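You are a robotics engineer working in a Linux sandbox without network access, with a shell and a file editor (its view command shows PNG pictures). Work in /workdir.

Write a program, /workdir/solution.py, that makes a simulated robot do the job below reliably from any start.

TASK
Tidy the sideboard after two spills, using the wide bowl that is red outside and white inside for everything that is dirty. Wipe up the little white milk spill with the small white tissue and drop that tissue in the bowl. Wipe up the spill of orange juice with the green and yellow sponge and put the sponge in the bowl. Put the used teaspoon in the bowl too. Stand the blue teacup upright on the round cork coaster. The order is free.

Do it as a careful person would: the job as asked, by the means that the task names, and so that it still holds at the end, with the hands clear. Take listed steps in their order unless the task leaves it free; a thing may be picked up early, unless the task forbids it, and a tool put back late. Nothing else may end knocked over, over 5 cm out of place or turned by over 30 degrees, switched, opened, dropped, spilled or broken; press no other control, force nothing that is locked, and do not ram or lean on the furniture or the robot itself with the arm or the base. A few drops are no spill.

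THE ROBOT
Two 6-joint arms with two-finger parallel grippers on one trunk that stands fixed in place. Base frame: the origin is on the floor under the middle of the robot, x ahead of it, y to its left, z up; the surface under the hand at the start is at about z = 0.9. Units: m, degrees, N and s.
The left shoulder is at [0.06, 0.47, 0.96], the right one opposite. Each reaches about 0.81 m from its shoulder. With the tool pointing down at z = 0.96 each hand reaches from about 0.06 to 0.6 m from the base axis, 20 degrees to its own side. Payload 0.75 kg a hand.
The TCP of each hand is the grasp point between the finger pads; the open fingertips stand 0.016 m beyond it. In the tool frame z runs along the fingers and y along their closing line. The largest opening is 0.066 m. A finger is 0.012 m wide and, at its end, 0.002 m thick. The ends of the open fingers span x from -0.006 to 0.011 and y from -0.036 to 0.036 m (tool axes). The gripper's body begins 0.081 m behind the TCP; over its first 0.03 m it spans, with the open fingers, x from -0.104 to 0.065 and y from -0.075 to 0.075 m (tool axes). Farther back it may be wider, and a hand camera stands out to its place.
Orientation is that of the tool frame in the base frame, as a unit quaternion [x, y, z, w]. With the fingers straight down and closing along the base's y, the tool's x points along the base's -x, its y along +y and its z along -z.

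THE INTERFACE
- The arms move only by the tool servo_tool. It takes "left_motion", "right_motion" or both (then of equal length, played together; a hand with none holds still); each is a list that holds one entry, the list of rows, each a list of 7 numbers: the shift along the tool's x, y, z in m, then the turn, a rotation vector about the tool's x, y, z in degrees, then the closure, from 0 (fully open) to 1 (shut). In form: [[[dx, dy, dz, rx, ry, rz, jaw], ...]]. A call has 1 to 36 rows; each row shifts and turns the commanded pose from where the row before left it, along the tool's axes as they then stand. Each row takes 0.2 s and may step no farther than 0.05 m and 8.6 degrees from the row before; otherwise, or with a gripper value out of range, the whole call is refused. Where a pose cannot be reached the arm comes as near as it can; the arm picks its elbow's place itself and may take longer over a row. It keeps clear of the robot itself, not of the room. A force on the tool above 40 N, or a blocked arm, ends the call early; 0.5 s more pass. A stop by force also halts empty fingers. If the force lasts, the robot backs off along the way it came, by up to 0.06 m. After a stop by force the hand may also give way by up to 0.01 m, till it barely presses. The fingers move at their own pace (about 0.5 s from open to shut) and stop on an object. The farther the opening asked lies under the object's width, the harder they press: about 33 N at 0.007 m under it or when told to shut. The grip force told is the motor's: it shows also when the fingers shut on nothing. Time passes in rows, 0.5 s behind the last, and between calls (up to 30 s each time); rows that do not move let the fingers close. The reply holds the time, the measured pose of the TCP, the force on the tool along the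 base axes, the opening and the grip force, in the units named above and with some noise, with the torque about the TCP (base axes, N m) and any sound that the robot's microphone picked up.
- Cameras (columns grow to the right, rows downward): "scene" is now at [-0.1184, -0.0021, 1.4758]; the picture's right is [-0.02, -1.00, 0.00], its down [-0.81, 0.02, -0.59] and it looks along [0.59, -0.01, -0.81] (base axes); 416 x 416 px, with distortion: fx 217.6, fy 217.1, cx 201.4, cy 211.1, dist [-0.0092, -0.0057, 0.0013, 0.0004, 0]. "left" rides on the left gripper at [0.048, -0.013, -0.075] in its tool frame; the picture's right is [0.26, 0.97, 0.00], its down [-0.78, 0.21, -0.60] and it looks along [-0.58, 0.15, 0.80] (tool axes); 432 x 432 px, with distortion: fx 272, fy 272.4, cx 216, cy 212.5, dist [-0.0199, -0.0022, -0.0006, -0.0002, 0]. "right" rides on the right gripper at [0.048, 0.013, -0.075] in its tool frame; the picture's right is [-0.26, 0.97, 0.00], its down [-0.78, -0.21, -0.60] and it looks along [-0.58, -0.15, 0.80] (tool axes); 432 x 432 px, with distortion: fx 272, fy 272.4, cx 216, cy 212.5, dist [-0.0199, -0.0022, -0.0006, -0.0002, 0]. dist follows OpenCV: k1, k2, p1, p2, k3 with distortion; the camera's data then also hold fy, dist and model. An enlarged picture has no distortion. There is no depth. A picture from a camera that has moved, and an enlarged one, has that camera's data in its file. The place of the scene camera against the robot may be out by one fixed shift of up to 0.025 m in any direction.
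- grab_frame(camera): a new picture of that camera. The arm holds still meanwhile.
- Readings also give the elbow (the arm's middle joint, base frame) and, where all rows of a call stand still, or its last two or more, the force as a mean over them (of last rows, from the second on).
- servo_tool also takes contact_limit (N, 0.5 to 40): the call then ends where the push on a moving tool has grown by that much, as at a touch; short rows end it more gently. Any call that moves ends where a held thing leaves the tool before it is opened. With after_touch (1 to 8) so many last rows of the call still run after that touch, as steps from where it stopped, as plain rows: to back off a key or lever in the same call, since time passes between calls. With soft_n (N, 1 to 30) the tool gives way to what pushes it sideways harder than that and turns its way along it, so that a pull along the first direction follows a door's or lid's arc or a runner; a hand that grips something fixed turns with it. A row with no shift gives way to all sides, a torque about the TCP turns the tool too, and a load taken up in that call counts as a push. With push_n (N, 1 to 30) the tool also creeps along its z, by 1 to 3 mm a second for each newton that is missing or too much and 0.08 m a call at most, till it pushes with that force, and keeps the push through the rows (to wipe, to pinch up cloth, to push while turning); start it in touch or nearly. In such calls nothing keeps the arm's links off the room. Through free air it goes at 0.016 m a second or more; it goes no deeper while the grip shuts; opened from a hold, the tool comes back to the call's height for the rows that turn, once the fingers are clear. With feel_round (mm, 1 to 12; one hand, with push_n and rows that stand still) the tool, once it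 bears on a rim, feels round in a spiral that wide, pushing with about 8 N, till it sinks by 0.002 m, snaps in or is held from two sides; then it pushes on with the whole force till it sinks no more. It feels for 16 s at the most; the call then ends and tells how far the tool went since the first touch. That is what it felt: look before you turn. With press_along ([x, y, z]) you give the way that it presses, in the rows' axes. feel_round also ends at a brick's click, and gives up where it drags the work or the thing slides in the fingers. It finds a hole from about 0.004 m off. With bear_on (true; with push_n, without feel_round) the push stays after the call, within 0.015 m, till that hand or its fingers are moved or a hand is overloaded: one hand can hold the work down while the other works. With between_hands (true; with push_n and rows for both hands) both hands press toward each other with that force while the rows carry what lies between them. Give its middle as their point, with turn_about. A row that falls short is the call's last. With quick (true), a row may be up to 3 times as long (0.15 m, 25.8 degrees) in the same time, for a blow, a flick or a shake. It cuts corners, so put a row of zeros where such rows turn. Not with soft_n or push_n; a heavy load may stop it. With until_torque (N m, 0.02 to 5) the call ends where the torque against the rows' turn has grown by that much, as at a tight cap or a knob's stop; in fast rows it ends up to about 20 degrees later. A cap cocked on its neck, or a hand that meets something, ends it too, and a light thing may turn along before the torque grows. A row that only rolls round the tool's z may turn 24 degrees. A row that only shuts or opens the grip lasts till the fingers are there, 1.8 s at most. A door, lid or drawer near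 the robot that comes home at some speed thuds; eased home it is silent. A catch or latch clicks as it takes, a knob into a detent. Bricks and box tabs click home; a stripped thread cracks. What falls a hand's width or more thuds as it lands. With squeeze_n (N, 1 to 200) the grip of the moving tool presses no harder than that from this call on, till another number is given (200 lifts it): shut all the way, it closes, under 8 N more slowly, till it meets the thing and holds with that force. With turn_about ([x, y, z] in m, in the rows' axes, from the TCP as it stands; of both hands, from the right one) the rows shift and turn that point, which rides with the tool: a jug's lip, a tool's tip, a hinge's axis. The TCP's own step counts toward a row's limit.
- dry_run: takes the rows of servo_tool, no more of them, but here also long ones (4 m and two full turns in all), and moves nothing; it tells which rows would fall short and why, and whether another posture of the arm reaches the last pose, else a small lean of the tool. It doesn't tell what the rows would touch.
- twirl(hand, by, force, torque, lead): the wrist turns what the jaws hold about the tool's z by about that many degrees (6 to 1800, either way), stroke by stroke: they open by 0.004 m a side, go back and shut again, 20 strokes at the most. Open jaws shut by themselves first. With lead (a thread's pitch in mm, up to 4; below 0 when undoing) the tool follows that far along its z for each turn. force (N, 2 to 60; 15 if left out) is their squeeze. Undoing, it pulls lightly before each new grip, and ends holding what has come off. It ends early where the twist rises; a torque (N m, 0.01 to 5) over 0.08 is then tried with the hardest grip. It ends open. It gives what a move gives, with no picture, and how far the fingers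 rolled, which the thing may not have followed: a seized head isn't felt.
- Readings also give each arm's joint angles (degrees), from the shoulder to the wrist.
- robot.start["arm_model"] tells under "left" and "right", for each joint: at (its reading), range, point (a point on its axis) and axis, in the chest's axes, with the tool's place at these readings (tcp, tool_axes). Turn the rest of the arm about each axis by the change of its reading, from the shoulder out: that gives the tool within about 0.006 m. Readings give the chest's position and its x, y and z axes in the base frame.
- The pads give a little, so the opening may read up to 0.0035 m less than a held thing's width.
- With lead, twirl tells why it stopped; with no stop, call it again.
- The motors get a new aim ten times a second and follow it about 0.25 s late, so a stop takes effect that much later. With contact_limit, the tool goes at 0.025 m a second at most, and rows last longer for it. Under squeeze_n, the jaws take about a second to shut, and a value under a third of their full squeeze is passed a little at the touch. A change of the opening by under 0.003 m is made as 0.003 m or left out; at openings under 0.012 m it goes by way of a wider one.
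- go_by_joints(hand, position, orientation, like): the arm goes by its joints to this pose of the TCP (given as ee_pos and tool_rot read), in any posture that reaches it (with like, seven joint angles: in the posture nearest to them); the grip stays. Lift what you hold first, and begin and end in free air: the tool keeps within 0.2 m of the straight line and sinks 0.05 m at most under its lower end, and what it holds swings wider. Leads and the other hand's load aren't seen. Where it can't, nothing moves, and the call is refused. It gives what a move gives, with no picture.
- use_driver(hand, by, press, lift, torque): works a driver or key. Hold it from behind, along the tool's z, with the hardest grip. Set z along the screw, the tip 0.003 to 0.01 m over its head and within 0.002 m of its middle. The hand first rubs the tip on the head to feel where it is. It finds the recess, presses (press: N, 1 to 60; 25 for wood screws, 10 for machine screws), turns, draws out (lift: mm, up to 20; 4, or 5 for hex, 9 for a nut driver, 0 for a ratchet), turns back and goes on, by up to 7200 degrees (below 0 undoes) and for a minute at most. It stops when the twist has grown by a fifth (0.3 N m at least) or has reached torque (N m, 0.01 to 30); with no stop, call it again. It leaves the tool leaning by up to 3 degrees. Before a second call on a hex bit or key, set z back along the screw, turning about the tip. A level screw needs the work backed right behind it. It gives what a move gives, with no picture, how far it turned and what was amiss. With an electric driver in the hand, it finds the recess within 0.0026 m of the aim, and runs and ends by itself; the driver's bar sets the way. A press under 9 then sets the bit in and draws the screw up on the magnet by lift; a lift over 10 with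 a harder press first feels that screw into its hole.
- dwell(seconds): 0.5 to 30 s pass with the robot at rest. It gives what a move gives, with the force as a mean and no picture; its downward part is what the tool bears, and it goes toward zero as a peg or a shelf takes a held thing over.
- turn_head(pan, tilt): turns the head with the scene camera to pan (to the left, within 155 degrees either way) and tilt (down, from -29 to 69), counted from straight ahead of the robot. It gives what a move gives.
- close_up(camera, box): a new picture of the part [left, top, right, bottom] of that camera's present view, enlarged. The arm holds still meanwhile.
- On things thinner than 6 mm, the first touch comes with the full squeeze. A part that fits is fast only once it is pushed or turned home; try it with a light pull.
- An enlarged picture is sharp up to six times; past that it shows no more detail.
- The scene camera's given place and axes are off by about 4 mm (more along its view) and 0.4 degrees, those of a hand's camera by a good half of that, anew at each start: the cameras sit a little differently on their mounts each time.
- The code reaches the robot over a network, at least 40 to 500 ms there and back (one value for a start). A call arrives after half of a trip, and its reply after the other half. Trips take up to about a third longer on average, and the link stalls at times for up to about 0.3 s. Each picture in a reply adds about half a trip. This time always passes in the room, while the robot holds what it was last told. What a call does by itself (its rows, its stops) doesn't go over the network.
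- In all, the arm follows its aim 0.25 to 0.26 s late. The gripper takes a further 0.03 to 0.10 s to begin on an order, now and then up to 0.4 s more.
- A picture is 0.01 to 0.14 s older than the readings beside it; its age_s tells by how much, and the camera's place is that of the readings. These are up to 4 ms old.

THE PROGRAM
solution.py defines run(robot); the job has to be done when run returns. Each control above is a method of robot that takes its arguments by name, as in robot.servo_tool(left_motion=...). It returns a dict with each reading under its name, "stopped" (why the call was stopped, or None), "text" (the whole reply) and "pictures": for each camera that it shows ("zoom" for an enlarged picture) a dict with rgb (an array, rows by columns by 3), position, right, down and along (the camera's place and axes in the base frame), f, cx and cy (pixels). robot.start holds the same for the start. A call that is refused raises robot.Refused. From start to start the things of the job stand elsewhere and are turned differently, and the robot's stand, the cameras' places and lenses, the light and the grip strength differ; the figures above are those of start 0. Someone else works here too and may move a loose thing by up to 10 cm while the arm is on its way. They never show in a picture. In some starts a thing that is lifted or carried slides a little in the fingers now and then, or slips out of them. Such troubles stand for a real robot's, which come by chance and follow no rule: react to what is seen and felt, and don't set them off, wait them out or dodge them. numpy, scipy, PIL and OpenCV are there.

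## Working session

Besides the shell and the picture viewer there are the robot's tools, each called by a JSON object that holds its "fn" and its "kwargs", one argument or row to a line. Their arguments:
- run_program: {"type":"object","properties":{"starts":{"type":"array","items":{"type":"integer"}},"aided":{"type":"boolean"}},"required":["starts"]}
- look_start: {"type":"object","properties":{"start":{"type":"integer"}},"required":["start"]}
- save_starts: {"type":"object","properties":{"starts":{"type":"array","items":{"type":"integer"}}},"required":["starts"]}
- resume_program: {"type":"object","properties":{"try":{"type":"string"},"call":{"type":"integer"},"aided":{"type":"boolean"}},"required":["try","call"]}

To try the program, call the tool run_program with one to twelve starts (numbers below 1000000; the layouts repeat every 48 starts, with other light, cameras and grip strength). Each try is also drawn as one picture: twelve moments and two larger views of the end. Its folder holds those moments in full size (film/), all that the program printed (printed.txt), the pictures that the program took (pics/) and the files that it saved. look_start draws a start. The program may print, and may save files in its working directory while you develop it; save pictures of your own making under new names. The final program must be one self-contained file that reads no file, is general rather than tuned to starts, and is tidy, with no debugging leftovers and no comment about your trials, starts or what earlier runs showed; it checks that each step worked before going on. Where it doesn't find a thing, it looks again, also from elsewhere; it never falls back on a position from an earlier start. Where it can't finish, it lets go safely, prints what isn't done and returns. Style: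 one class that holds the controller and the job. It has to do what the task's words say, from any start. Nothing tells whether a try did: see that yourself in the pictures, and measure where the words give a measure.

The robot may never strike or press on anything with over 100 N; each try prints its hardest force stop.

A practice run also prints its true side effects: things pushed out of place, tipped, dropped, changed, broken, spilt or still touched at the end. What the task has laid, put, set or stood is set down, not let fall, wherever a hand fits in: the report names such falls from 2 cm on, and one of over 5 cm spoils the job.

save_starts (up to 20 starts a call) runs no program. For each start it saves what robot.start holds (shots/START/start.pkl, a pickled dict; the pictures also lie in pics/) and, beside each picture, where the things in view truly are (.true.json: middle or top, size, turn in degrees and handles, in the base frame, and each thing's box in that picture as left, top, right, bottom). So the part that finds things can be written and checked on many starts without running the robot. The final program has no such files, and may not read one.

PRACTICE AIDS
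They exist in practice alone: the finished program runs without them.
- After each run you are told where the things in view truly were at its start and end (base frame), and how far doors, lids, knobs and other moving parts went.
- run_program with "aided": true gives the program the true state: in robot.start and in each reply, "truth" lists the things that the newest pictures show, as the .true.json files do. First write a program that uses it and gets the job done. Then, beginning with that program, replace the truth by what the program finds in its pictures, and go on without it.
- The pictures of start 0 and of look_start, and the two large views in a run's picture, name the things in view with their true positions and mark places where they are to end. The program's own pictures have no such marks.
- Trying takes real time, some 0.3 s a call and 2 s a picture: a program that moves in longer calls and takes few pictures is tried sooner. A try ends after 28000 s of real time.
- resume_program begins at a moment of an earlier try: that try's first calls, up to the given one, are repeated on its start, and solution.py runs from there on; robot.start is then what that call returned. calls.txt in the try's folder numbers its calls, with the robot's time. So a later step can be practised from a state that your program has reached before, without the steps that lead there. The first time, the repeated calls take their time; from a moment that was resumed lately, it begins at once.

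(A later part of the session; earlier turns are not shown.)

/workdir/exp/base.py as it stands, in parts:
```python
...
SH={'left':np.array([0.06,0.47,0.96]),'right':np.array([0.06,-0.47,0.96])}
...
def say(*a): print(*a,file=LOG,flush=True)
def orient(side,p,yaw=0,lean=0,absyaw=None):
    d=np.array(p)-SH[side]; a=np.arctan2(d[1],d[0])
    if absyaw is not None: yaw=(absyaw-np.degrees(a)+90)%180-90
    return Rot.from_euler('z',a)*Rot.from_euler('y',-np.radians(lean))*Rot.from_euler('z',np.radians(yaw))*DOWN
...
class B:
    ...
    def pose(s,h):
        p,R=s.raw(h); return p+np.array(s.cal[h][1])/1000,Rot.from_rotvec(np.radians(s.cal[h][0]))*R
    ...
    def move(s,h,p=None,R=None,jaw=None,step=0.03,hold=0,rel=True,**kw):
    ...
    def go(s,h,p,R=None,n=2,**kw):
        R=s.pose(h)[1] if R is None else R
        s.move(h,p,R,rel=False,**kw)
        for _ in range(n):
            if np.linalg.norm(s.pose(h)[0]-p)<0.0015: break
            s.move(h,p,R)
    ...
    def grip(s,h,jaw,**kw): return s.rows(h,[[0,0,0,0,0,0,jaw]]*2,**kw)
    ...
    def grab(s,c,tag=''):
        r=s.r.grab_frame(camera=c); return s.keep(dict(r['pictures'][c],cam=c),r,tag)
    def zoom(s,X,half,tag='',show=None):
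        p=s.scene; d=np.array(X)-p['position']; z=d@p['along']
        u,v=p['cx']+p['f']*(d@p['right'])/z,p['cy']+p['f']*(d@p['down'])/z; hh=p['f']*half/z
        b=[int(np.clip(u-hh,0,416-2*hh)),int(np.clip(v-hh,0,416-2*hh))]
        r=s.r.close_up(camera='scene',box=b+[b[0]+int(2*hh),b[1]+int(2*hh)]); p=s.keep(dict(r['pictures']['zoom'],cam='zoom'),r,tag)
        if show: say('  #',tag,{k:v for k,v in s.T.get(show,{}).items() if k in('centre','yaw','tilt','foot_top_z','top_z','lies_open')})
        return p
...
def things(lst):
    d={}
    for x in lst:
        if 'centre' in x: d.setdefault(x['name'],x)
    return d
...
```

```bash
cd /workdir; cat exp/e7.py; cat exp/e5.py; cat tools/montage.py tools/showlog.py; cat shots/0/pics/000_scene.true.json | head -c 3500
```

```text
def run(robot):
    b=B(robot); b.scene=robot.start['pictures']['scene']
    park={h:np.array([0.17,0.66*s,1.16]) for h,s in(('left',1),('right',-1))}
    def home(h):
        q=np.array([0.27,0.47*np.sign(park[h][1]),1.17]); b.go(h,q,DOWN,n=0,step=0.045); b.go(h,park[h],orient(h,park[h]),n=0,step=0.045)
    for h in park: home(h)
    T=things(robot.start['truth']); bowl=np.array(T['noodle bowl']['centre'])*[1,1,0]
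    p=b.head(float(np.degrees(np.arctan2(bowl[1],0.6))),45); T.update(b.T)
    v=int(p['cy']-60)
    for u in(0,139,277):
        r=robot.close_up(camera='scene',box=[u,v,u+139,v+139]); b.keep(dict(r['pictures']['zoom'],cam='zoom'),r,'tile'); T.update(b.T)
    def view(h,p,yaw,lean,tag):
        p=np.array(p,float)
        while True:
            R=orient(h,p,yaw,lean); w=p-R.apply([0,0,0.2])
            if np.linalg.norm(w-SH[h])<0.58 or lean>45: break
            lean+=2
        b.go(h,p,R,n=0,hold=1,step=0.04); b.grab(h,tag); T.update(b.T)
    b.go('left',np.array([0.27,0.47,1.17]),DOWN,n=0,step=0.045)
    view('left',bowl+[-0.07,0.14,1.17],45,0,'cal'); view('left',bowl+[0.02,0.14,1.12],-10,0,'cal'); view('left',bowl+[0.08,0.17,1.12],35,0,'cal')
    sp=np.array(T['sponge']['centre']); view('left',sp+[-0.02,0.01,0.14],0,0,'sponge')
    co=np.array(T['coaster']['centre']); u=(co-SH['left'])*[1,1,0]; u/=np.linalg.norm(u); view('left',co-0.08*u+0.17*Z,0,20,'coaster')
    home('left')
    b.go('right',np.array([0.27,-0.47,1.17]),DOWN,n=0,step=0.045)
    view('right',bowl+[-0.08,-0.25,1.17],-35,0,'cal'); view('right',bowl+[-0.02,-0.2,1.13],15,0,'cal')
    cu=np.array(T['teacup']['centre']); view('right',cu+[-0.02,-0.01,0.14],0,0,'cup')
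    home('right'); pickle.dump(T,open('truth.pkl','wb'))
def path(b,h,poses,jaw,**kw):
    p0,R0=b.pose(h); pc,Rc=b.cmd[h]; rows=[]; pa,Ra=pc,Rc
    for p,R in poses:
        pe,Re=pc+p-p0,R*R0.inv()*Rc
        rows.append([*Ra.inv().apply(pe-pa),*np.degrees((Ra.inv()*Re).as_rotvec()),jaw]); pa,Ra=pe,Re
    return b.rows(h,rows,**kw)
def run(robot):
    b=B(robot,{'left':([1.1,-0.8,-0.7],[-1.5,-1.2,-2.5]),'right':([-2.3,-1.8,2],[2,8,-8])}); b.scene=robot.start['pictures']['scene']
    T=things(robot.start['truth']); h='left'; b.T=T
    def sp():
        k=np.array(b.T['sponge']['corners'])[:,:2]; e=max([k[1]-k[0],k[2]-k[1]],key=np.linalg.norm); return np.r_[k.mean(0),0.9],np.degrees(np.arctan2(e[1],e[0]))
    for s,dz,dr,dyaw in((1,0,0,0),(-1,0,0,0),(1,0.003,2,4),(-1,-0.003,-2,-4),(1,-0.003,-2,0),(-1,0.003,2,0)):
        c,yaw=sp(); say('#### trial',s,dz,dr,dyaw,c,yaw)
        R=orient(h,c,absyaw=yaw+dyaw); y=s*R.apply([0,1,0])
        def at(lat,z,th):
            Rr=R*Rot.from_euler('x',-s*np.radians(th+dr)); tip=c+(lat-0.033)*y+(z+dz)*Z
            return tip-Rr.apply([0,-s*0.033,0.016]),Rr
        p,Rr=at(-0.007,0.09,15); b.go(h,p,Rr,n=0,jaw=0); p,Rr=at(-0.007,0.045,15); b.go(h,p,Rr,n=1)
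        p,Rr=at(-0.007,0.024,15); b.move(h,p,Rr,step=0.01); b.move(h,p,Rr)
        p,Rr=at(0.004,0.024,15); b.move(h,p,Rr,step=0.003); b.grab(h,'pushed')
        path(b,h,[at(0.004+0.006*k/6,0.024,15-15*k/6) for k in range(1,7)],0); b.grab(h,'rolled')
        p,Rr=at(0.012,0.009,0); b.move(h,p,Rr,step=0.004); b.grab(h,'down')
        b.grip(h,0.3); b.zoom(c,0.1,'shut','sponge')
        b.move(h,p+0.04*Z); b.grab(h,'up')
        p=np.r_[0.32,0.27,0.926]; b.go(h,p+0.02*Z,R,n=1); b.move(h,p,R,step=0.01); b.grip(h,0); b.move(h,p+0.1*Z,step=0.01); b.zoom(c,0.1,'let','sponge')
        if b.T['sponge']['top_z']>0.94: break
import sys, cv2, numpy as np
def montage(files, out, cols=3, scale=1.0, crop=None, labels=None):
    ims=[]
    for i,f in enumerate(files):
        im=cv2.imread(f) if isinstance(f,str) else f
        if crop: im=im[crop[1]:crop[3],crop[0]:crop[2]]
        im=cv2.resize(im,None,fx=scale,fy=scale,interpolation=cv2.INTER_CUBIC if scale>1 else cv2.INTER_AREA)
        lab=labels[i] if labels else (f[-28:] if isinstance(f,str) else str(i))
        cv2.putText(im,lab,(3,12),cv2.FONT_HERSHEY_SIMPLEX,0.4,(0,255,255),1)
        ims.append(im)
    h=max(i.shape[0] for i in ims); w=max(i.shape[1] for i in ims)
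    rows=(len(ims)+cols-1)//cols
    M=np.zeros((rows*h,cols*w,3),np.uint8)
    for k,im in enumerate(ims):
        r,c=divmod(k,cols); M[r*h:r*h+im.shape[0],c*w:c*w+im.shape[1]]=im
    cv2.imwrite(out,M)
if __name__=='__main__':
    montage(sys.argv[4:],sys.argv[1],int(sys.argv[2]),float(sys.argv[3]))
import sys,pickle; sys.path.insert(0,'/workdir/tools')
from montage import montage
L=pickle.load(open(sys.argv[1]+'/log.pkl','rb')); a=int(sys.argv[2]) if len(sys.argv)>2 else 0; b=int(sys.argv[3]) if len(sys.argv)>3 else None
sc=float(sys.argv[4]) if len(sys.argv)>4 else 0.7
L=list(enumerate(L))[a:b]
montage([l['pic']['rgb'][:,:,::-1].copy() for i,l in L],'/workdir/view/a.png',int(1600/432/sc),sc,labels=[f"{i} {l['tag']}" for i,l in L])
{"time_s": 0.0, "things": [{"name": "small tissue", "centre": [0.409, -0.133, 0.905], "corners": [[0.475, -0.163, 0.906], [0.429, -0.067, 0.9], [0.348, -0.113, 0.9], [0.39, -0.201, 0.9]], "top_z": 0.917, "own_corners": [[0.348, -0.113, 0.9], [0.39, -0.201, 0.9], [0.475, -0.163, 0.906], [0.429, -0.067, 0.9]], "lies_open": 0.92, "box": [220, 174, 257, 200]}, {"name": "noodle bowl", "centre": [0.344, 0.038, 0.942], "size": [0.19, 0.187, 0.085], "yaw": 87.0, "tilt": 0, "foot_top_z": [0.9, 0.985], "box": [159, 164, 220, 209]}, {"name": "teaspoon", "centre": [0.536, 0.386, 0.907], "size": [0.14, 0.029, 0.014], "yaw": -96.0, "tilt": 0, "foot_top_z": [0.9, 0.914], "handles": [[0.538, 0.405, 0.907]], "box": [86, 162, 120, 167]}, {"name": "sponge", "centre": [0.336, 0.201, 0.916], "corners": [[0.37, 0.243, 0.917], [0.31, 0.248, 0.903], [0.303, 0.159, 0.903], [0.362, 0.154, 0.903]], "top_z": 0.932, "box": [124, 191, 158, 212]}, {"name": "teacup", "centre": [0.3, -0.286, 0.931], "size": [0.112, 0.086, 0.062], "yaw": -30.0, "tilt": 0, "foot_top_z": [0.9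, 0.962], "handles": [[0.346, -0.312, 0.94]], "box": [278, 189, 308, 218]}, {"name": "coaster", "top": [0.545, 0.035, 0.906], "size": [0.08, 0.08], "yaw": -52.0}, {"name": "spare vacuum jug", "centre": [0.595, -0.455, 1.067], "size": [0.188, 0.128, 0.334], "yaw": 107.0, "tilt": 0, "foot_top_z": [0.9, 1.234], "handles": [[0.618, -0.53, 1.158]]}, {"name": "purple towel", "centre": [0.578, -0.618, 1.111], "corners": [[0.698, -0.983, 1.11], [0.686, -0.289, 1.101], [0.536, -0.302, 1.066], [0.48, -0.931, 0.906]], "top_z": 1.256, "own_corners": [[0.589, -0.356, 0.903], [0.48, -0.931, 0.906], [0.689, -0.972, 1.101], [0.701, -0.31, 1.101]], "lies_open": 0.24, "box": [278, 49, 425, 174]}, {"name": "spare vacuum jug", "centre": [0.595, -0.63, 1.067], "size": [0.188, 0.128, 0.334], "yaw": 107.0, "tilt": 0, "foot_top_z": [0.9, 1.234], "handles": [[0.618, -0.705, 1.158]], "box": [331, 152, 364, 164]}, {"name": "coaster", "centre": [0.545, 0.035, 0.903], "size": [0.1, 0.1, 0.006], "yaw": -52.0, "tilt": 0, "foot_top_z": [0.9, 0.906], "box": [180, 153, 205, 166]}, {"name": "spare vacuum jug", "centre": [0.594, -0.805, 1.055], "size": [0.188, 0.128, 0.31], "yaw": 107.0, "tilt": 0, "foot_top_z": [0.9, 1.21], "handles": [[0.617, -0.88, 1.134]], "box": [375, 155, 402, 164]}]}
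```

```bash
cd /workdir; python tools/showlog.py runs/011_start0 0 20 0.9; cp view/a.png view/b.png; python tools/showlog.py runs/011_start21 0 20 0.9
```

```text
(no output)
```

View /workdir/view/b.png

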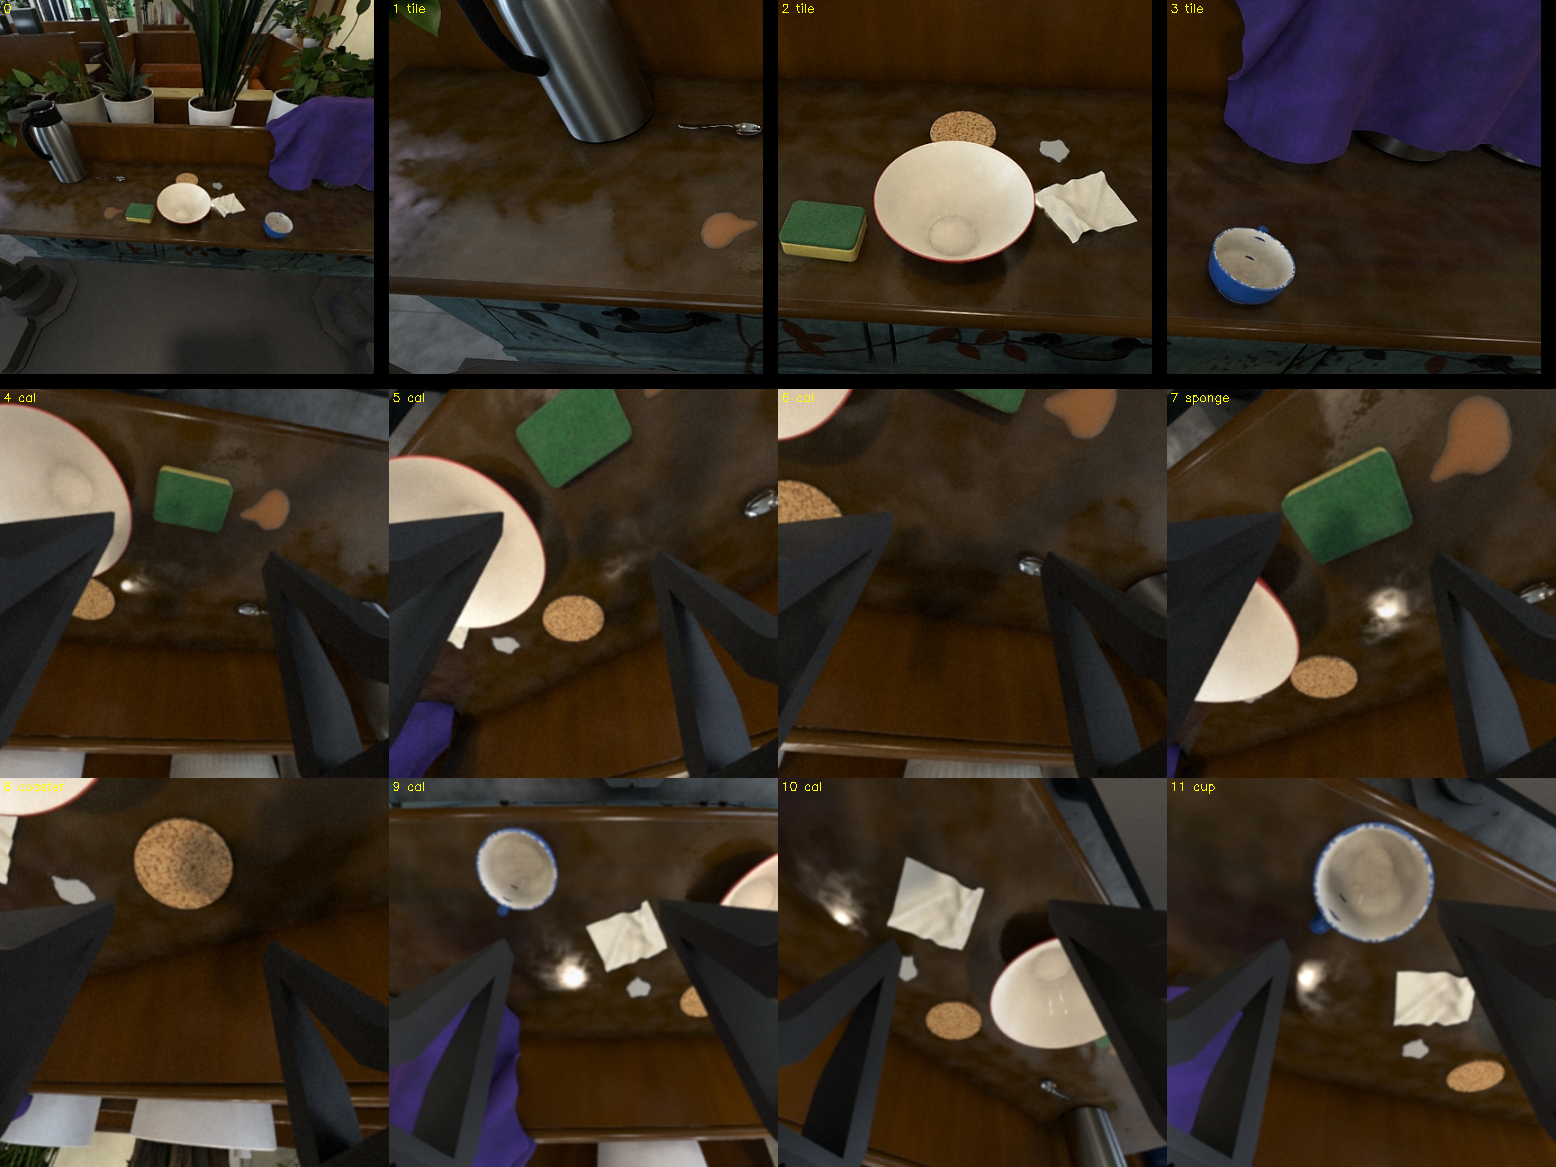

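View /workdir/view/a.png

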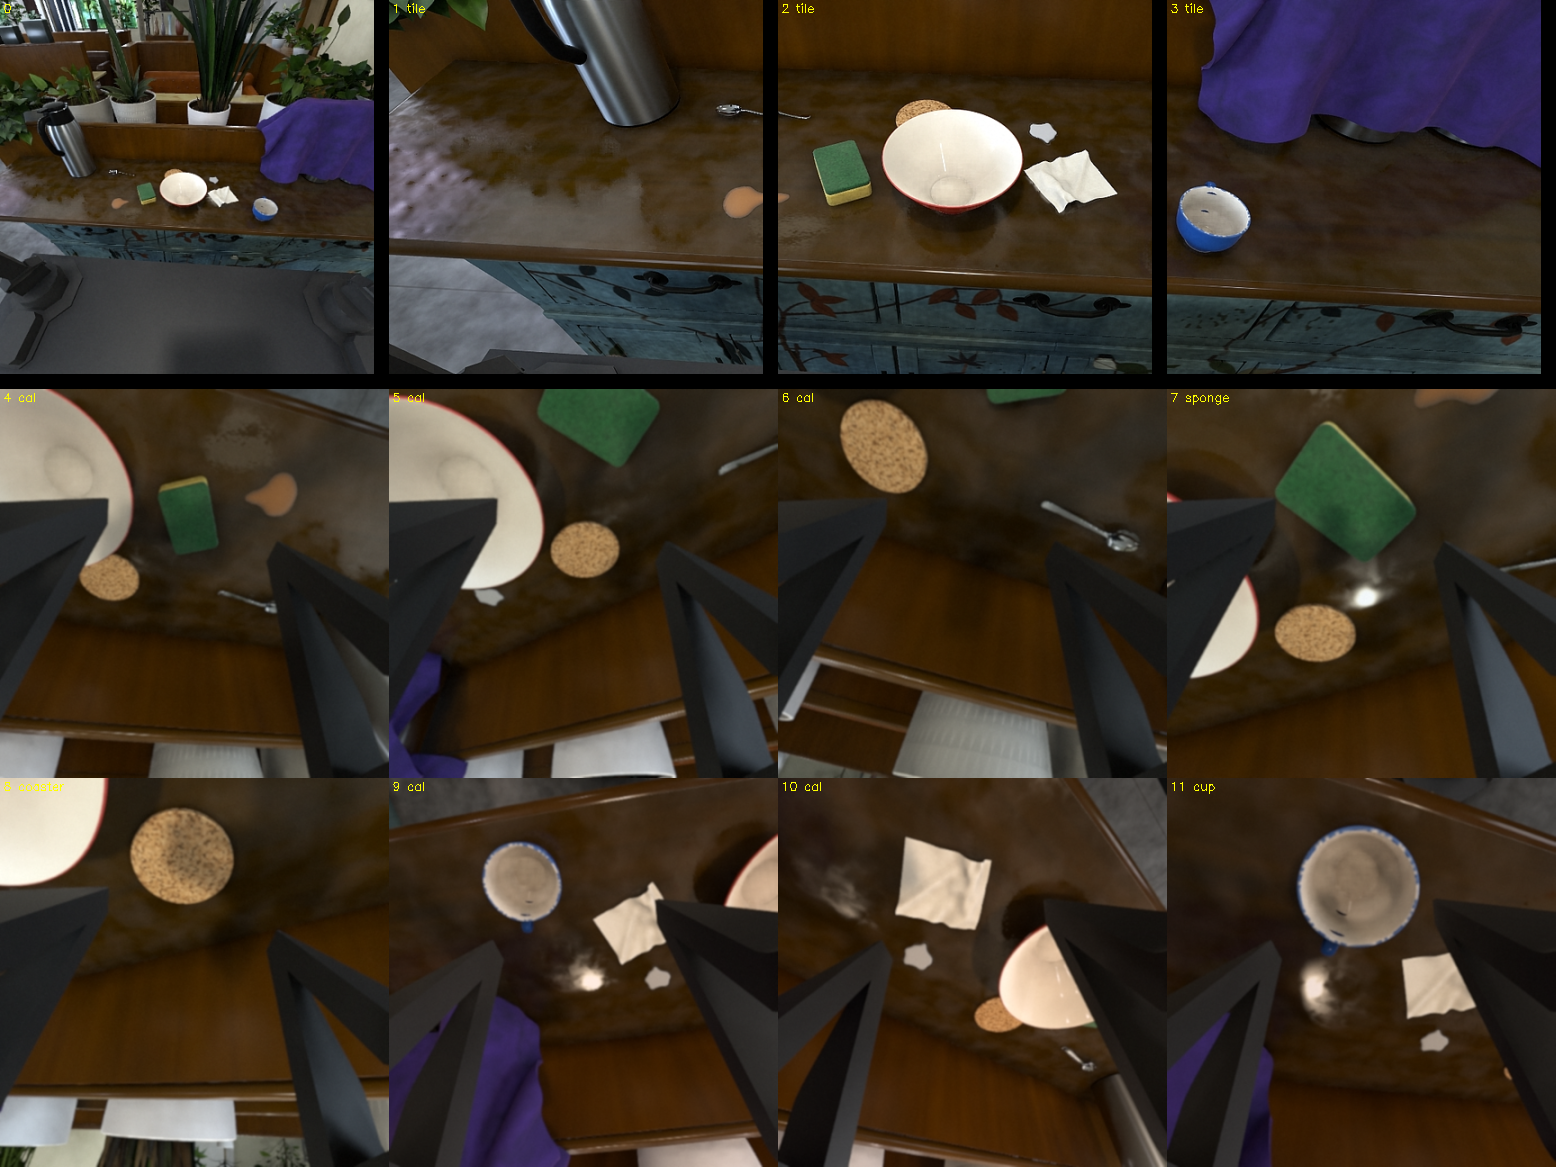

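```bash
cd /workdir; cat > exp/e8.py <<'EOF'
def run(robot):
    b=B(robot,{'left':([1.1,-0.8,-0.7],[-1.5,-1.2,-2.5]),'right':([-2.3,-1.8,2],[2,8,-8])}); b.scene=robot.start['pictures']['scene']
    T=things(robot.start['truth']); h='left'; b.T=T
    def sp():
        k=np.array(b.T['sponge']['corners'])[:,:2]; e=max([k[1]-k[0],k[2]-k[1]],key=np.linalg.norm); return np.r_[k.mean(0),0.9],np.arctan2(e[1],e[0])
    def lift(c,p,tag):
        b.zoom(c,0.1,tag+' shut','sponge'); b.move(h,p+0.05*Z,step=0.01); b.grab(h,tag+' up'); b.zoom(c,0.1,tag+' up','sponge')
        b.move(h,p+0.004*Z,step=0.01); b.grip(h,0); b.move(h,p+0.1*Z,step=0.01); b.zoom(c,0.1,tag+' let','sponge')
    for ang,depth,sq in((45,0.022,8),(45,0.026,30),(30,0.025,8)):
        c,yaw=sp(); say('#### corner',ang,depth,sq,c,np.degrees(yaw))
        u=np.array([np.cos(yaw),np.sin(yaw),0]); v=np.cross(Z,u)
        su,sv=max([(a,k) for a in(1,-1) for k in(1,-1)],key=lambda s:(s[0]*0.048*u+s[1]*0.0325*v)[1])
        u,v=su*u,sv*v; corner=c+0.048*u+0.0325*v; a=np.radians(ang); out=np.cos(a)*u+np.sin(a)*v; side=np.cos(a)*v-np.sin(a)*u
        p=corner-depth*out+side*depth*(np.tan(a)-1/np.tan(a))/2+0.021*Z
        R=orient(h,p,absyaw=np.degrees(np.arctan2(out[1],out[0])))
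        b.go(h,p+0.06*Z,R,n=1,jaw=0); b.move(h,p,R,step=0.01); b.move(h,p,R); b.grab(h,'down'); b.grip(h,1,squeeze_n=sq); b.grip(h,1); lift(c,p,'corner')
    for zt,op in((0.018,0.35),(0.012,0.3)):
        c,yaw=sp(); say('#### top',zt,op,c,np.degrees(yaw)); p=c+(zt+0.016)*Z; R=orient(h,p,absyaw=np.degrees(yaw))
        b.go(h,p+0.05*Z,R,n=1,jaw=op); b.move(h,p,R,step=0.01); b.move(h,p,R); b.grab(h,'down'); b.grip(h,1,squeeze_n=20); b.grip(h,1); lift(c,p,'top')
EOF
cat exp/base.py exp/e8.py > solution.py
```

```text
(no output)
```

{"fn": "run_program", "kwargs": {
  "starts": [9],
  "aided": true
}}

```text
start 9: the program ran to its end; ended at 108 s after 75 calls; force stops 0; side effects: sponge was laid on the spill, not wiped over it; picture: runs/012_start9/film.png
truly, at the start (base frame, m): small tissue middle [0.409, -0.083, 0.905], its own corners [[0.348, -0.063, 0.9], [0.39, -0.151, 0.9], [0.475, -0.113, 0.906], [0.429, -0.017, 0.9]], 92% lying open; noodle bowl middle [0.356, 0.087, 0.942], turned -177.0 degrees; teaspoon middle [0.502, 0.252, 0.907], turned 167.0 degrees; sponge middle [0.318, 0.257, 0.916]; teacup middle [0.31, -0.232, 0.931], turned -7.0 degrees; coaster top [0.604, 0.093, 0.906], turned 22.0 degrees; purple towel middle [0.578, -0.568, 1.111], its own corners [[0.589, -0.306, 0.903], [0.48, -0.881, 0.906], [0.689, -0.922, 1.101], [0.701, -0.26, 1.101]], 24% lying open; spare vacuum jug middle [0.595, -0.405, 1.067], turned 107.0 degrees; spare vacuum jug middle [0.595, -0.58, 1.067], turned 107.0 degrees; spare vacuum jug middle [0.594, -0.755, 1.055], turned 107.0 degrees; coaster middle [0.604, 0.093, 0.903], turned 22.0 degrees
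truly, at the end (base frame, m): small tissue middle [0.409, -0.083, 0.905], its own corners [[0.348, -0.063, 0.9], [0.39, -0.151, 0.9], [0.475, -0.113, 0.906], [0.429, -0.017, 0.9]], 92% lying open; noodle bowl middle [0.356, 0.087, 0.942], turned -177.0 degrees; teaspoon middle [0.502, 0.252, 0.907], turned 167.0 degrees; sponge middle [0.344, 0.238, 0.916]; teacup middle [0.31, -0.232, 0.931], turned -7.0 degrees; coaster top [0.604, 0.093, 0.906], turned 22.0 degrees; purple towel middle [0.578, -0.568, 1.111], its own corners [[0.589, -0.306, 0.903], [0.48, -0.881, 0.906], [0.689, -0.922, 1.101], [0.701, -0.26, 1.101]], 24% lying open; spare vacuum jug middle [0.595, -0.405, 1.067], turned 107.0 degrees; spare vacuum jug middle [0.595, -0.58, 1.067], turned 107.0 degrees; coaster middle [0.604, 0.093, 0.903], turned 22.0 degrees; jug end drawer middle [0.404, 0.455, 0.748], slid to 0.0 (shut 0.0, open 0.268); spare vacuum jug middle [0.594, -0.755, 1.055], turned 107.0 degrees; water jug middle [0.532, 0.624, 1.058], turned -11.0 degrees; centre drawer middle [0.404, -0.089, 0.748], slid to 0.0 (shut 0.0, open 0.268)
truly, parts that move: jug end drawer slides from 0 (shut) to 268 (open) mm: 0 at the start, 0 to 0 on the way, 0 at the end; centre drawer slides from 0 (shut) to 268 (open) mm: 0 at the start, 0 to 0 on the way, 0 at the end
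```

```bash
cd /workdir; cut -c1-200 runs/012_start9/log.txt | grep -v "aim" ; python tools/showlog.py runs/012_start9 0 25 0.7
```

```text
#### corner 45 0.022 8 [0.318 0.257 0.9  ] 151.4403795216802
l 11.7 at [0.2966 0.2873 0.9184] lag [ 0.05 -0.7   0.16 -0.34 -0.2  -0.04] F [ 3. -2.  6.] g 0.0246 4.5 
l 13.0 at [0.2965 0.2874 0.9182] lag [ 0.13 -0.63  0.14 -0.47 -0.12  0.1 ] F [ 3. -2.  5.] g 0.0246 5.1 
  # corner shut {'centre': [0.319, 0.258, 0.917], 'top_z': 0.934}
  # corner up {'centre': [0.318, 0.26, 0.956], 'top_z': 0.976}
l 20.5 at [0.3003 0.2857 0.9371] lag [ 0.2  -0.73 -0.51 -0.45  0.51  0.11] F [-1.  1. -2.] g 0.0656 0.0 
  # corner let {'centre': [0.323, 0.256, 0.916], 'top_z': 0.932}
#### corner 45 0.026 30 [0.3235 0.256  0.9   ] 153.43494882292202
l 31.5 at [0.3024 0.2813 0.9181] lag [-0.12 -0.48  0.   -0.59 -0.01  0.25] F [ 2. -3.  7.] g 0.0093 32.9 
l 32.8 at [0.3024 0.2814 0.918 ] lag [-0.1  -0.48  0.03 -0.59 -0.03  0.27] F [ 2. -3.  7.] g 0.0093 33.1 
  # corner shut {'centre': [0.32, 0.254, 0.923], 'top_z': 0.952}
  # corner up {'centre': [0.32, 0.257, 0.961], 'top_z': 0.993}
l 40.5 at [0.3073 0.2801 0.9386] lag [ 0.03 -0.58 -0.25 -0.31  0.01  0.09] F [-2.  2. -1.] g 0.0659 0.2 
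  # corner let {'centre': [0.336, 0.25, 0.916], 'top_z': 0.932}
#### corner 30 0.025 8 [0.3365  0.24975 0.9    ] 154.01076641616703
l 53.0 at [0.3087 0.2705 0.9179] lag [-0.19 -0.28 -0.22 -0.43 -0.1   0.06] F [-3.  2.  3.] g 0.0374 4.6 
l 54.7 at [0.3084 0.2703 0.9178] lag [-0.25 -0.29 -0.19 -0.43 -0.12  0.15] F [ 2. -4.  8.] g 0.0362 5.1 
  # corner shut {'centre': [0.326, 0.251, 0.933], 'top_z': 0.974}
  # corner up {'centre': [0.33, 0.252, 0.964], 'top_z': 1.013}
l 61.8 at [0.3106 0.2718 0.9388] lag [ 0.34 -0.66 -0.33 -0.49  0.16  0.57] F [-6.  3. -4.] g 0.0656 0.1 
  # corner let {'centre': [0.341, 0.256, 0.916], 'top_z': 0.932}
#### top 0.018 0.35 [0.34125 0.25575 0.9    ] -170.32664456759656
l 75.7 at [0.3425 0.257  0.9325] lag [ 0.44 -0.6  -0.31 -0.12 -0.39  0.34] F [-3.  2.  9.] g 0.0 9.8 
l 77.0 at [0.3424 0.2572 0.9323] lag [ 0.45 -0.52 -0.37 -0.1  -0.24  0.34] F [-3.  3.  8.] g 0.0 9.9 
  # top shut {'centre': [0.342, 0.254, 0.916], 'top_z': 0.934}
  # top up {'centre': [0.339, 0.251, 0.916], 'top_z': 0.932}
l 84.9 at [0.3407 0.254  0.9432] lag [-0.38 -0.81 -0.04  0.19 -0.06 -0.69] F [ 3. -1.  4.] g 0.0659 0.1 
  # top let {'centre': [0.34, 0.25, 0.916], 'top_z': 0.932}
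#### top 0.012 0.3 [0.33975 0.2495  0.9    ] -170.96051719664493
l 97.0 at [0.3409 0.2494 0.9298] lag [ 0.06 -1.49 -0.56  0.26  0.43 -0.34] F [-2.  3. 12.] g 0.0 28.4 
l 98.3 at [0.3406 0.2502 0.9294] lag [ 0.13 -1.49 -0.48  0.26  0.52 -0.16] F [ 2.  1. 14.] g 0.0 28.2 
  # top shut {'centre': [0.341, 0.247, 0.915], 'top_z': 0.935}
  # top up {'centre': [0.337, 0.245, 0.924], 'top_z': 0.949}
l 105.5 at [0.3417 0.2484 0.9487] lag [ 0.19 -0.93 -0.22  0.2   0.27 -0.05] F [ 0.  1. -1.] g 0.0659 0.0 
  # top let {'centre': [0.344, 0.238, 0.916], 'top_z': 0.932}
```

View /workdir/view/a.png

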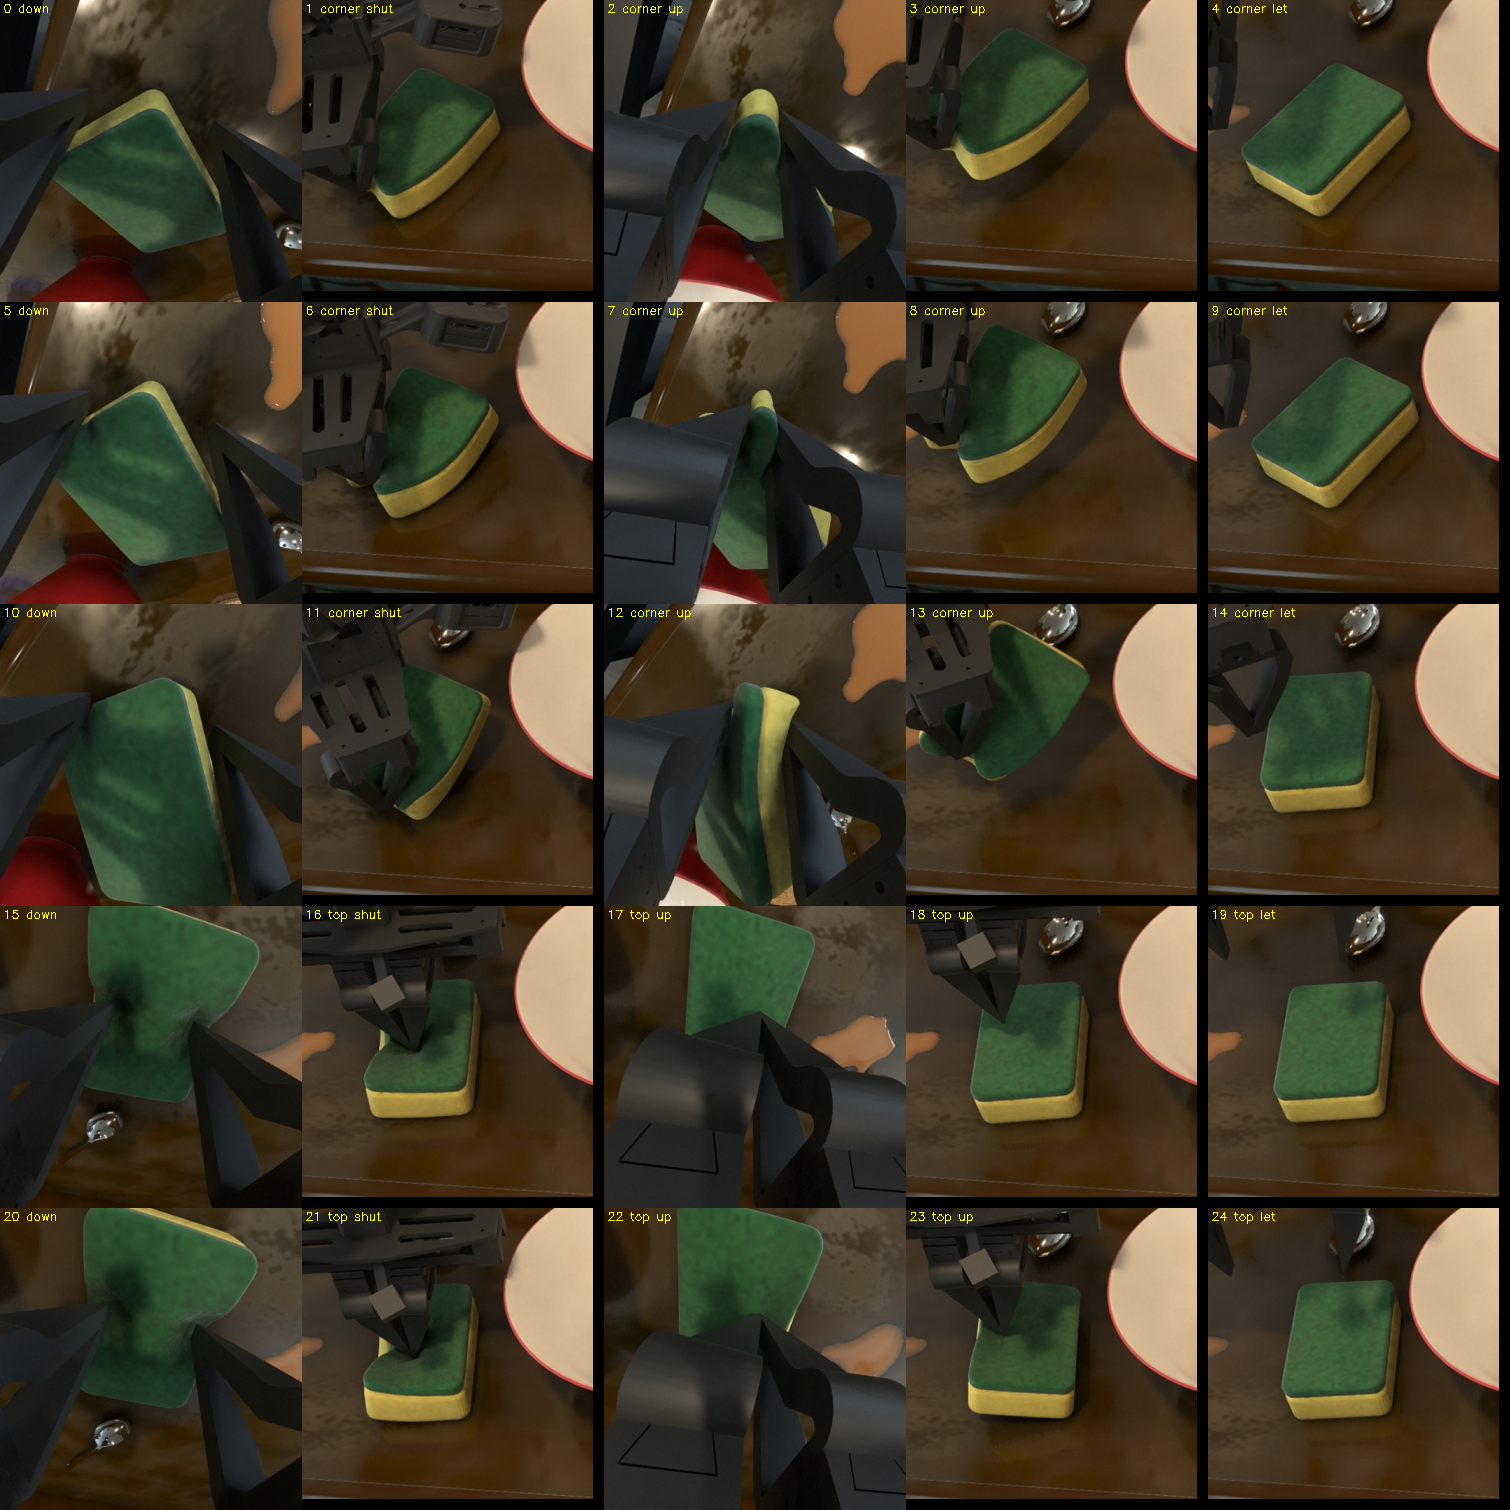

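```bash
cd /workdir; cat > exp/e9.py <<'EOF'
def run(robot):
    b=B(robot,{'left':([1.1,-0.8,-0.7],[-1.5,-1.2,-2.5]),'right':([-2.3,-1.8,2],[2,8,-8])}); b.scene=robot.start['pictures']['scene']
    T=things(robot.start['truth']); h='left'; b.T=T; J=np.array([0.344,0.361,0.9]); bowl=np.array(T['noodle bowl']['centre'])*[1,1,0]
    k=np.array(b.T['sponge']['corners'])[:,:2]; e=max([k[1]-k[0],k[2]-k[1]],key=np.linalg.norm); c,yaw=np.r_[k.mean(0),0.9],np.arctan2(e[1],e[0])
    u=np.array([np.cos(yaw),np.sin(yaw),0]); v=np.cross(Z,u)
    su,sv=max([(a,k) for a in(1,-1) for k in(1,-1)],key=lambda s:(s[0]*0.048*u+s[1]*0.0325*v)[1])
    u,v=su*u,sv*v; corner=c+0.048*u+0.0325*v; out=(u+v)/2**.5; side=(v-u)/2**.5
    p=corner+0.021*Z+0.005*side
    R=orient(h,p,absyaw=np.degrees(np.arctan2(out[1],out[0]))); say('out',out,'toolx',R.apply([1,0,0]))
    b.go(h,p+0.06*Z-0.005*out,R,n=1,jaw=0); b.move(h,p-0.005*out,R,step=0.01); b.move(h,p-0.005*out,R); b.grab(h,'down')
    b.move(h,p-0.032*out,R,step=0.006); b.grab(h,'in'); b.move(h,p-0.030*out,R); b.grip(h,1,squeeze_n=8); b.grip(h,1); b.zoom(c,0.1,'shut','sponge')
    p=b.pose(h)[0]; b.move(h,p+0.04*Z,step=0.01); b.grab(h,'up'); b.zoom(c,0.1,'up','sponge')
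    y=R.apply([0,1,0]); sg=np.sign(np.cross(y,-out)[2]); R2=Rot.from_rotvec(-sg*y*np.radians(6))*R
    o=0.025*out+0.018*Z; t=np.cross(Z,(J-SH[h]))*[1,1,0]; t/=np.linalg.norm(t)
    a=J+o-0.04*t
    b.go(h,a+0.03*Z,R2,n=1); b.zoom(J,0.12,'over','sponge'); b.move(h,a,R2,step=0.008); b.move(h,a,R2); b.zoom(J,0.12,'on','sponge'); b.grab(h,'on')
    b.move(h,a+0.08*t,R2,step=0.01); b.zoom(J,0.12,'stroke1','sponge'); b.grab(h,'stroke1')
    b.move(h,a,R2,step=0.01); b.zoom(J,0.12,'stroke2','sponge'); b.grab(h,'stroke2')
    b.move(h,a+0.15*Z,R2); b.zoom(J,0.12,'off','sponge'); robot.dwell(seconds=15); b.zoom(J,0.12,'later','sponge')
    p=bowl+0.033*out+1.05*Z; R3=orient(h,p,absyaw=np.degrees(np.arctan2(out[1],out[0])))
    b.go(h,p,R3,n=1); b.zoom(bowl+0.97*Z,0.12,'above','sponge')
    for z in(0.98,0.965,0.955):
        p[2]=z; b.move(h,p,R3,step=0.008); b.zoom(bowl+0.97*Z,0.12,'low','sponge')
    b.grip(h,0.15); b.zoom(bowl+0.97*Z,0.12,'open','sponge'); b.move(h,p+0.12*Z); b.zoom(bowl+0.97*Z,0.12,'end','sponge')
EOF
cat exp/base.py exp/e9.py > solution.py
```

```text
(no output)
```

{"fn": "run_program", "kwargs": {
  "starts": [9],
  "aided": true
}}

```text
start 9: the program ran to its end; ended at 69 s after 44 calls; force stops 0; side effects: none; picture: runs/013_start9/film.png
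truly, at the start (base frame, m): small tissue middle [0.409, -0.083, 0.905], its own corners [[0.348, -0.063, 0.9], [0.39, -0.151, 0.9], [0.475, -0.113, 0.906], [0.429, -0.017, 0.9]], 92% lying open; noodle bowl middle [0.356, 0.087, 0.942], turned -177.0 degrees; teaspoon middle [0.502, 0.252, 0.907], turned 167.0 degrees; sponge middle [0.318, 0.257, 0.916]; teacup middle [0.31, -0.232, 0.931], turned -7.0 degrees; coaster top [0.604, 0.093, 0.906], turned 22.0 degrees; purple towel middle [0.578, -0.568, 1.111], its own corners [[0.589, -0.306, 0.903], [0.48, -0.881, 0.906], [0.689, -0.922, 1.101], [0.701, -0.26, 1.101]], 24% lying open; spare vacuum jug middle [0.595, -0.405, 1.067], turned 107.0 degrees; spare vacuum jug middle [0.595, -0.58, 1.067], turned 107.0 degrees; spare vacuum jug middle [0.594, -0.755, 1.055], turned 107.0 degrees; coaster middle [0.604, 0.093, 0.903], turned 22.0 degrees
truly, at the end (base frame, m): small tissue middle [0.409, -0.083, 0.905], its own corners [[0.348, -0.063, 0.9], [0.39, -0.151, 0.9], [0.475, -0.113, 0.906], [0.429, -0.017, 0.9]], 92% lying open; noodle bowl middle [0.356, 0.087, 0.942], turned -177.0 degrees; teaspoon middle [0.502, 0.252, 0.907], turned 167.0 degrees; sponge middle [0.388, 0.33, 0.916]; teacup middle [0.31, -0.232, 0.931], turned -7.0 degrees; coaster top [0.604, 0.093, 0.906], turned 22.0 degrees; purple towel middle [0.578, -0.568, 1.111], its own corners [[0.589, -0.306, 0.903], [0.48, -0.881, 0.906], [0.689, -0.922, 1.101], [0.701, -0.26, 1.101]], 24% lying open; coaster middle [0.604, 0.093, 0.903], turned 22.0 degrees; spare vacuum jug middle [0.595, -0.405, 1.067], turned 107.0 degrees; spare vacuum jug middle [0.595, -0.58, 1.067], turned 107.0 degrees; centre drawer middle [0.404, -0.089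, 0.748], slid to 0.0 (shut 0.0, open 0.268); spare vacuum jug middle [0.594, -0.755, 1.055], turned 107.0 degrees
truly, parts that move: jug end drawer slides from 0 (shut) to 268 (open) mm: 0 at the start, 0 to 0 on the way, 0 at the end; centre drawer slides from 0 (shut) to 268 (open) mm: 0 at the start, 0 to 0 on the way, 0 at the end; water jug lid turns from 0 (shut) to 80 (open) degrees: -0 at the start, -0 to -0 on the way, -0 at the end
```

```bash
cd /workdir; cut -c1-170 runs/013_start9/log.txt; python tools/showlog.py runs/013_start9 0 25 0.7
```

```text
out [-0.28301747  0.95911475  0.        ] toolx [-0.28301747  0.95911475  0.        ]
l 2.9 aim [0.298 0.305 0.981] err [ 0.7 -1.4 -1.4] lag [ 0.07  0.8  -0.53 -0.33  0.45 -0.11] F [ 9. -7.  3.] g 0.0659 0.0 
l 3.9 aim [0.298 0.305 0.981] err [ 0.5  0.1 -2.3] lag [ 0.13  1.16 -0.43 -0.33  0.24 -0.  ] F [11. -8.  2.] g 0.0659 0.0 
l 5.9 aim [0.298 0.305 0.921] err [-0.5  0.6  9. ] lag [ 0.17 -0.83 -0.23 -0.35  0.22  0.14] F [ 0. -2.  6.] g 0.0659 0.1 
l 7.0 aim [0.298 0.305 0.921] err [-1.9  0.5 -2. ] lag [-0.02 -0.85  0.22 -0.24  0.03 -0.16] F [-4.  3.  3.] g 0.0659 0.0 
l 9.3 aim [0.305 0.279 0.921] err [-0.7  1.5 -1.4] lag [ 0.03 -0.73  0.45 -0.09  0.03 -0.13] F [-8.  7. -1.] g 0.0659 0.0 
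l 10.8 aim [0.305 0.281 0.921] err [-0.3 -0.9 -1.3] lag [-0.06 -0.4   0.34 -0.24  0.05 -0.01] F [-2.  0.  2.] g 0.0659 0.0 
l 15.0 at [0.3054 0.28   0.92  ] lag [ 0.02 -0.33  0.2  -0.24  0.01  0.23] F [-4.  3. -0.] g 0.024 5.7 
l 16.2 at [0.3055 0.2799 0.9201] lag [ 0.02 -0.31  0.16 -0.24  0.04  0.23] F [-4.  3. -0.] g 0.024 5.1 
  # shut {'centre': [0.328, 0.251, 0.917], 'top_z': 0.934}
l 19.1 aim [0.306 0.28  0.96 ] err [-0.6  0.7 -8.3] lag [ 0.13  0.93  0.48 -0.34 -0.26  0.21] F [-0. -1. -9.] g 0.0208 4.3 
  # up {'centre': [0.328, 0.25, 0.945], 'top_z': 0.964}
l 21.4 aim [0.323 0.348 0.948] err [ 1.  -3.2 -1.6] lag [-0.    0.7  -0.45 -0.73 -0.01 -0.1 ] F [12. -7. -2.] g 0.0208 4.9 
l 22.4 aim [0.323 0.348 0.948] err [-0.1  1.4 -0.6] lag [ 0.2   0.85 -0.47 -0.68  0.2  -0.01] F [12. -6. -1.] g 0.0208 4.5 
  # over {'centre': [0.344, 0.32, 0.937], 'top_z': 0.96}
l 24.5 aim [0.323 0.348 0.918] err [0.1 0.6 7.4] lag [ 0.2  -0.52 -0.57 -0.56  0.59  0.36] F [ 2. -0.  7.] g 0.0208 4.5 
l 25.6 aim [0.323 0.348 0.918] err [0.4 0.8 0.2] lag [ 0.3  -0.94 -0.17 -0.43  0.01  0.57] F [ 1. -0. 10.] g 0.0208 5.8 
  # on {'centre': [0.345, 0.318, 0.917], 'top_z': 0.935}
l 29.4 aim [0.351 0.422 0.918] err [-4.2 -1.3 -4.3] lag [ 0.15 -0.72  0.54 -0.99 -0.17  0.73] F [-13.   2.   2.] g 0.0083 0.0 
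  # stroke1 {'centre': [0.374, 0.372, 0.935], 'top_z': 0.977}
l 33.2 aim [0.323 0.348 0.918] err [ 2.8  7.8 -2.9] lag [ 0.  0. -0.  0.  0.  0.] F [ 3. -2.  4.] g 0.0 25.3 ['stopped in row 8 (left hand): the held thing left the tool;
  # stroke2 {'centre': [0.381, 0.328, 0.924], 'top_z': 0.952}
l 36.2 aim [0.323 0.348 1.068] err [-0.9 -0.4 -9. ] lag [-0.25  0.66  1.12  0.14 -0.63 -0.43] F [ 1. -1. -8.] g 0.0 26.3 
  # off {'centre': [0.388, 0.33, 0.916], 'top_z': 0.932}
  # later {'centre': [0.388, 0.33, 0.916], 'top_z': 0.932}
l 55.6 aim [0.347 0.119 1.05 ] err [-2.5  0.3  0. ] lag [-0.34 -0.25  0.38  0.29  0.08 -0.26] F [-9. 11. -8.] g 0.0 25.7 
l 56.6 aim [0.347 0.119 1.05 ] err [-1.  -0.7 -0.2] lag [-0.62 -0.21  0.35  0.61  0.15 -0.62] F [-12.  13.  -8.] g 0.0 26.4 
  # above {'centre': [0.388, 0.33, 0.916], 'top_z': 0.932}
l 59.8 aim [0.347 0.119 0.98 ] err [ 3.  -0.1  4.1] lag [-0.26 -0.16 -0.52  0.46  0.58 -0.5 ] F [ 1. -3.  6.] g 0.0 25.7 
  # low {'centre': [0.388, 0.33, 0.916], 'top_z': 0.932}
l 61.7 aim [0.347 0.119 0.965] err [1.9 0.2 0.3] lag [ 0.02 -0.26 -0.42  0.29  0.22 -0.3 ] F [ 2. -2.  6.] g 0.0 25.5 
  # low {'centre': [0.388, 0.33, 0.916], 'top_z': 0.932}
l 63.4 aim [0.347 0.119 0.955] err [-0.3  0.2 -0.2] lag [ 0.08 -0.27 -0.36  0.12  0.27 -0.05] F [ 2. -2.  6.] g 0.0 25.5 
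  # low {'centre': [0.388, 0.33, 0.916], 'top_z': 0.932}
l 66.3 at [0.3462 0.1192 0.9542] lag [ 0.1  -0.24 -0.29  0.1   0.28 -0.03] F [ 6. -5.  3.] g 0.056 0.2 
  # open {'centre': [0.388, 0.33, 0.916], 'top_z': 0.932}
l 68.6 aim [0.347 0.119 1.075] err [-3.  -1.1 -9.8] lag [-0.38  0.12  1.05  0.35 -0.54 -0.34] F [-6.  8. -8.] g 0.056 0.1 
  # end {'centre': [0.388, 0.33, 0.916], 'top_z': 0.932}
```

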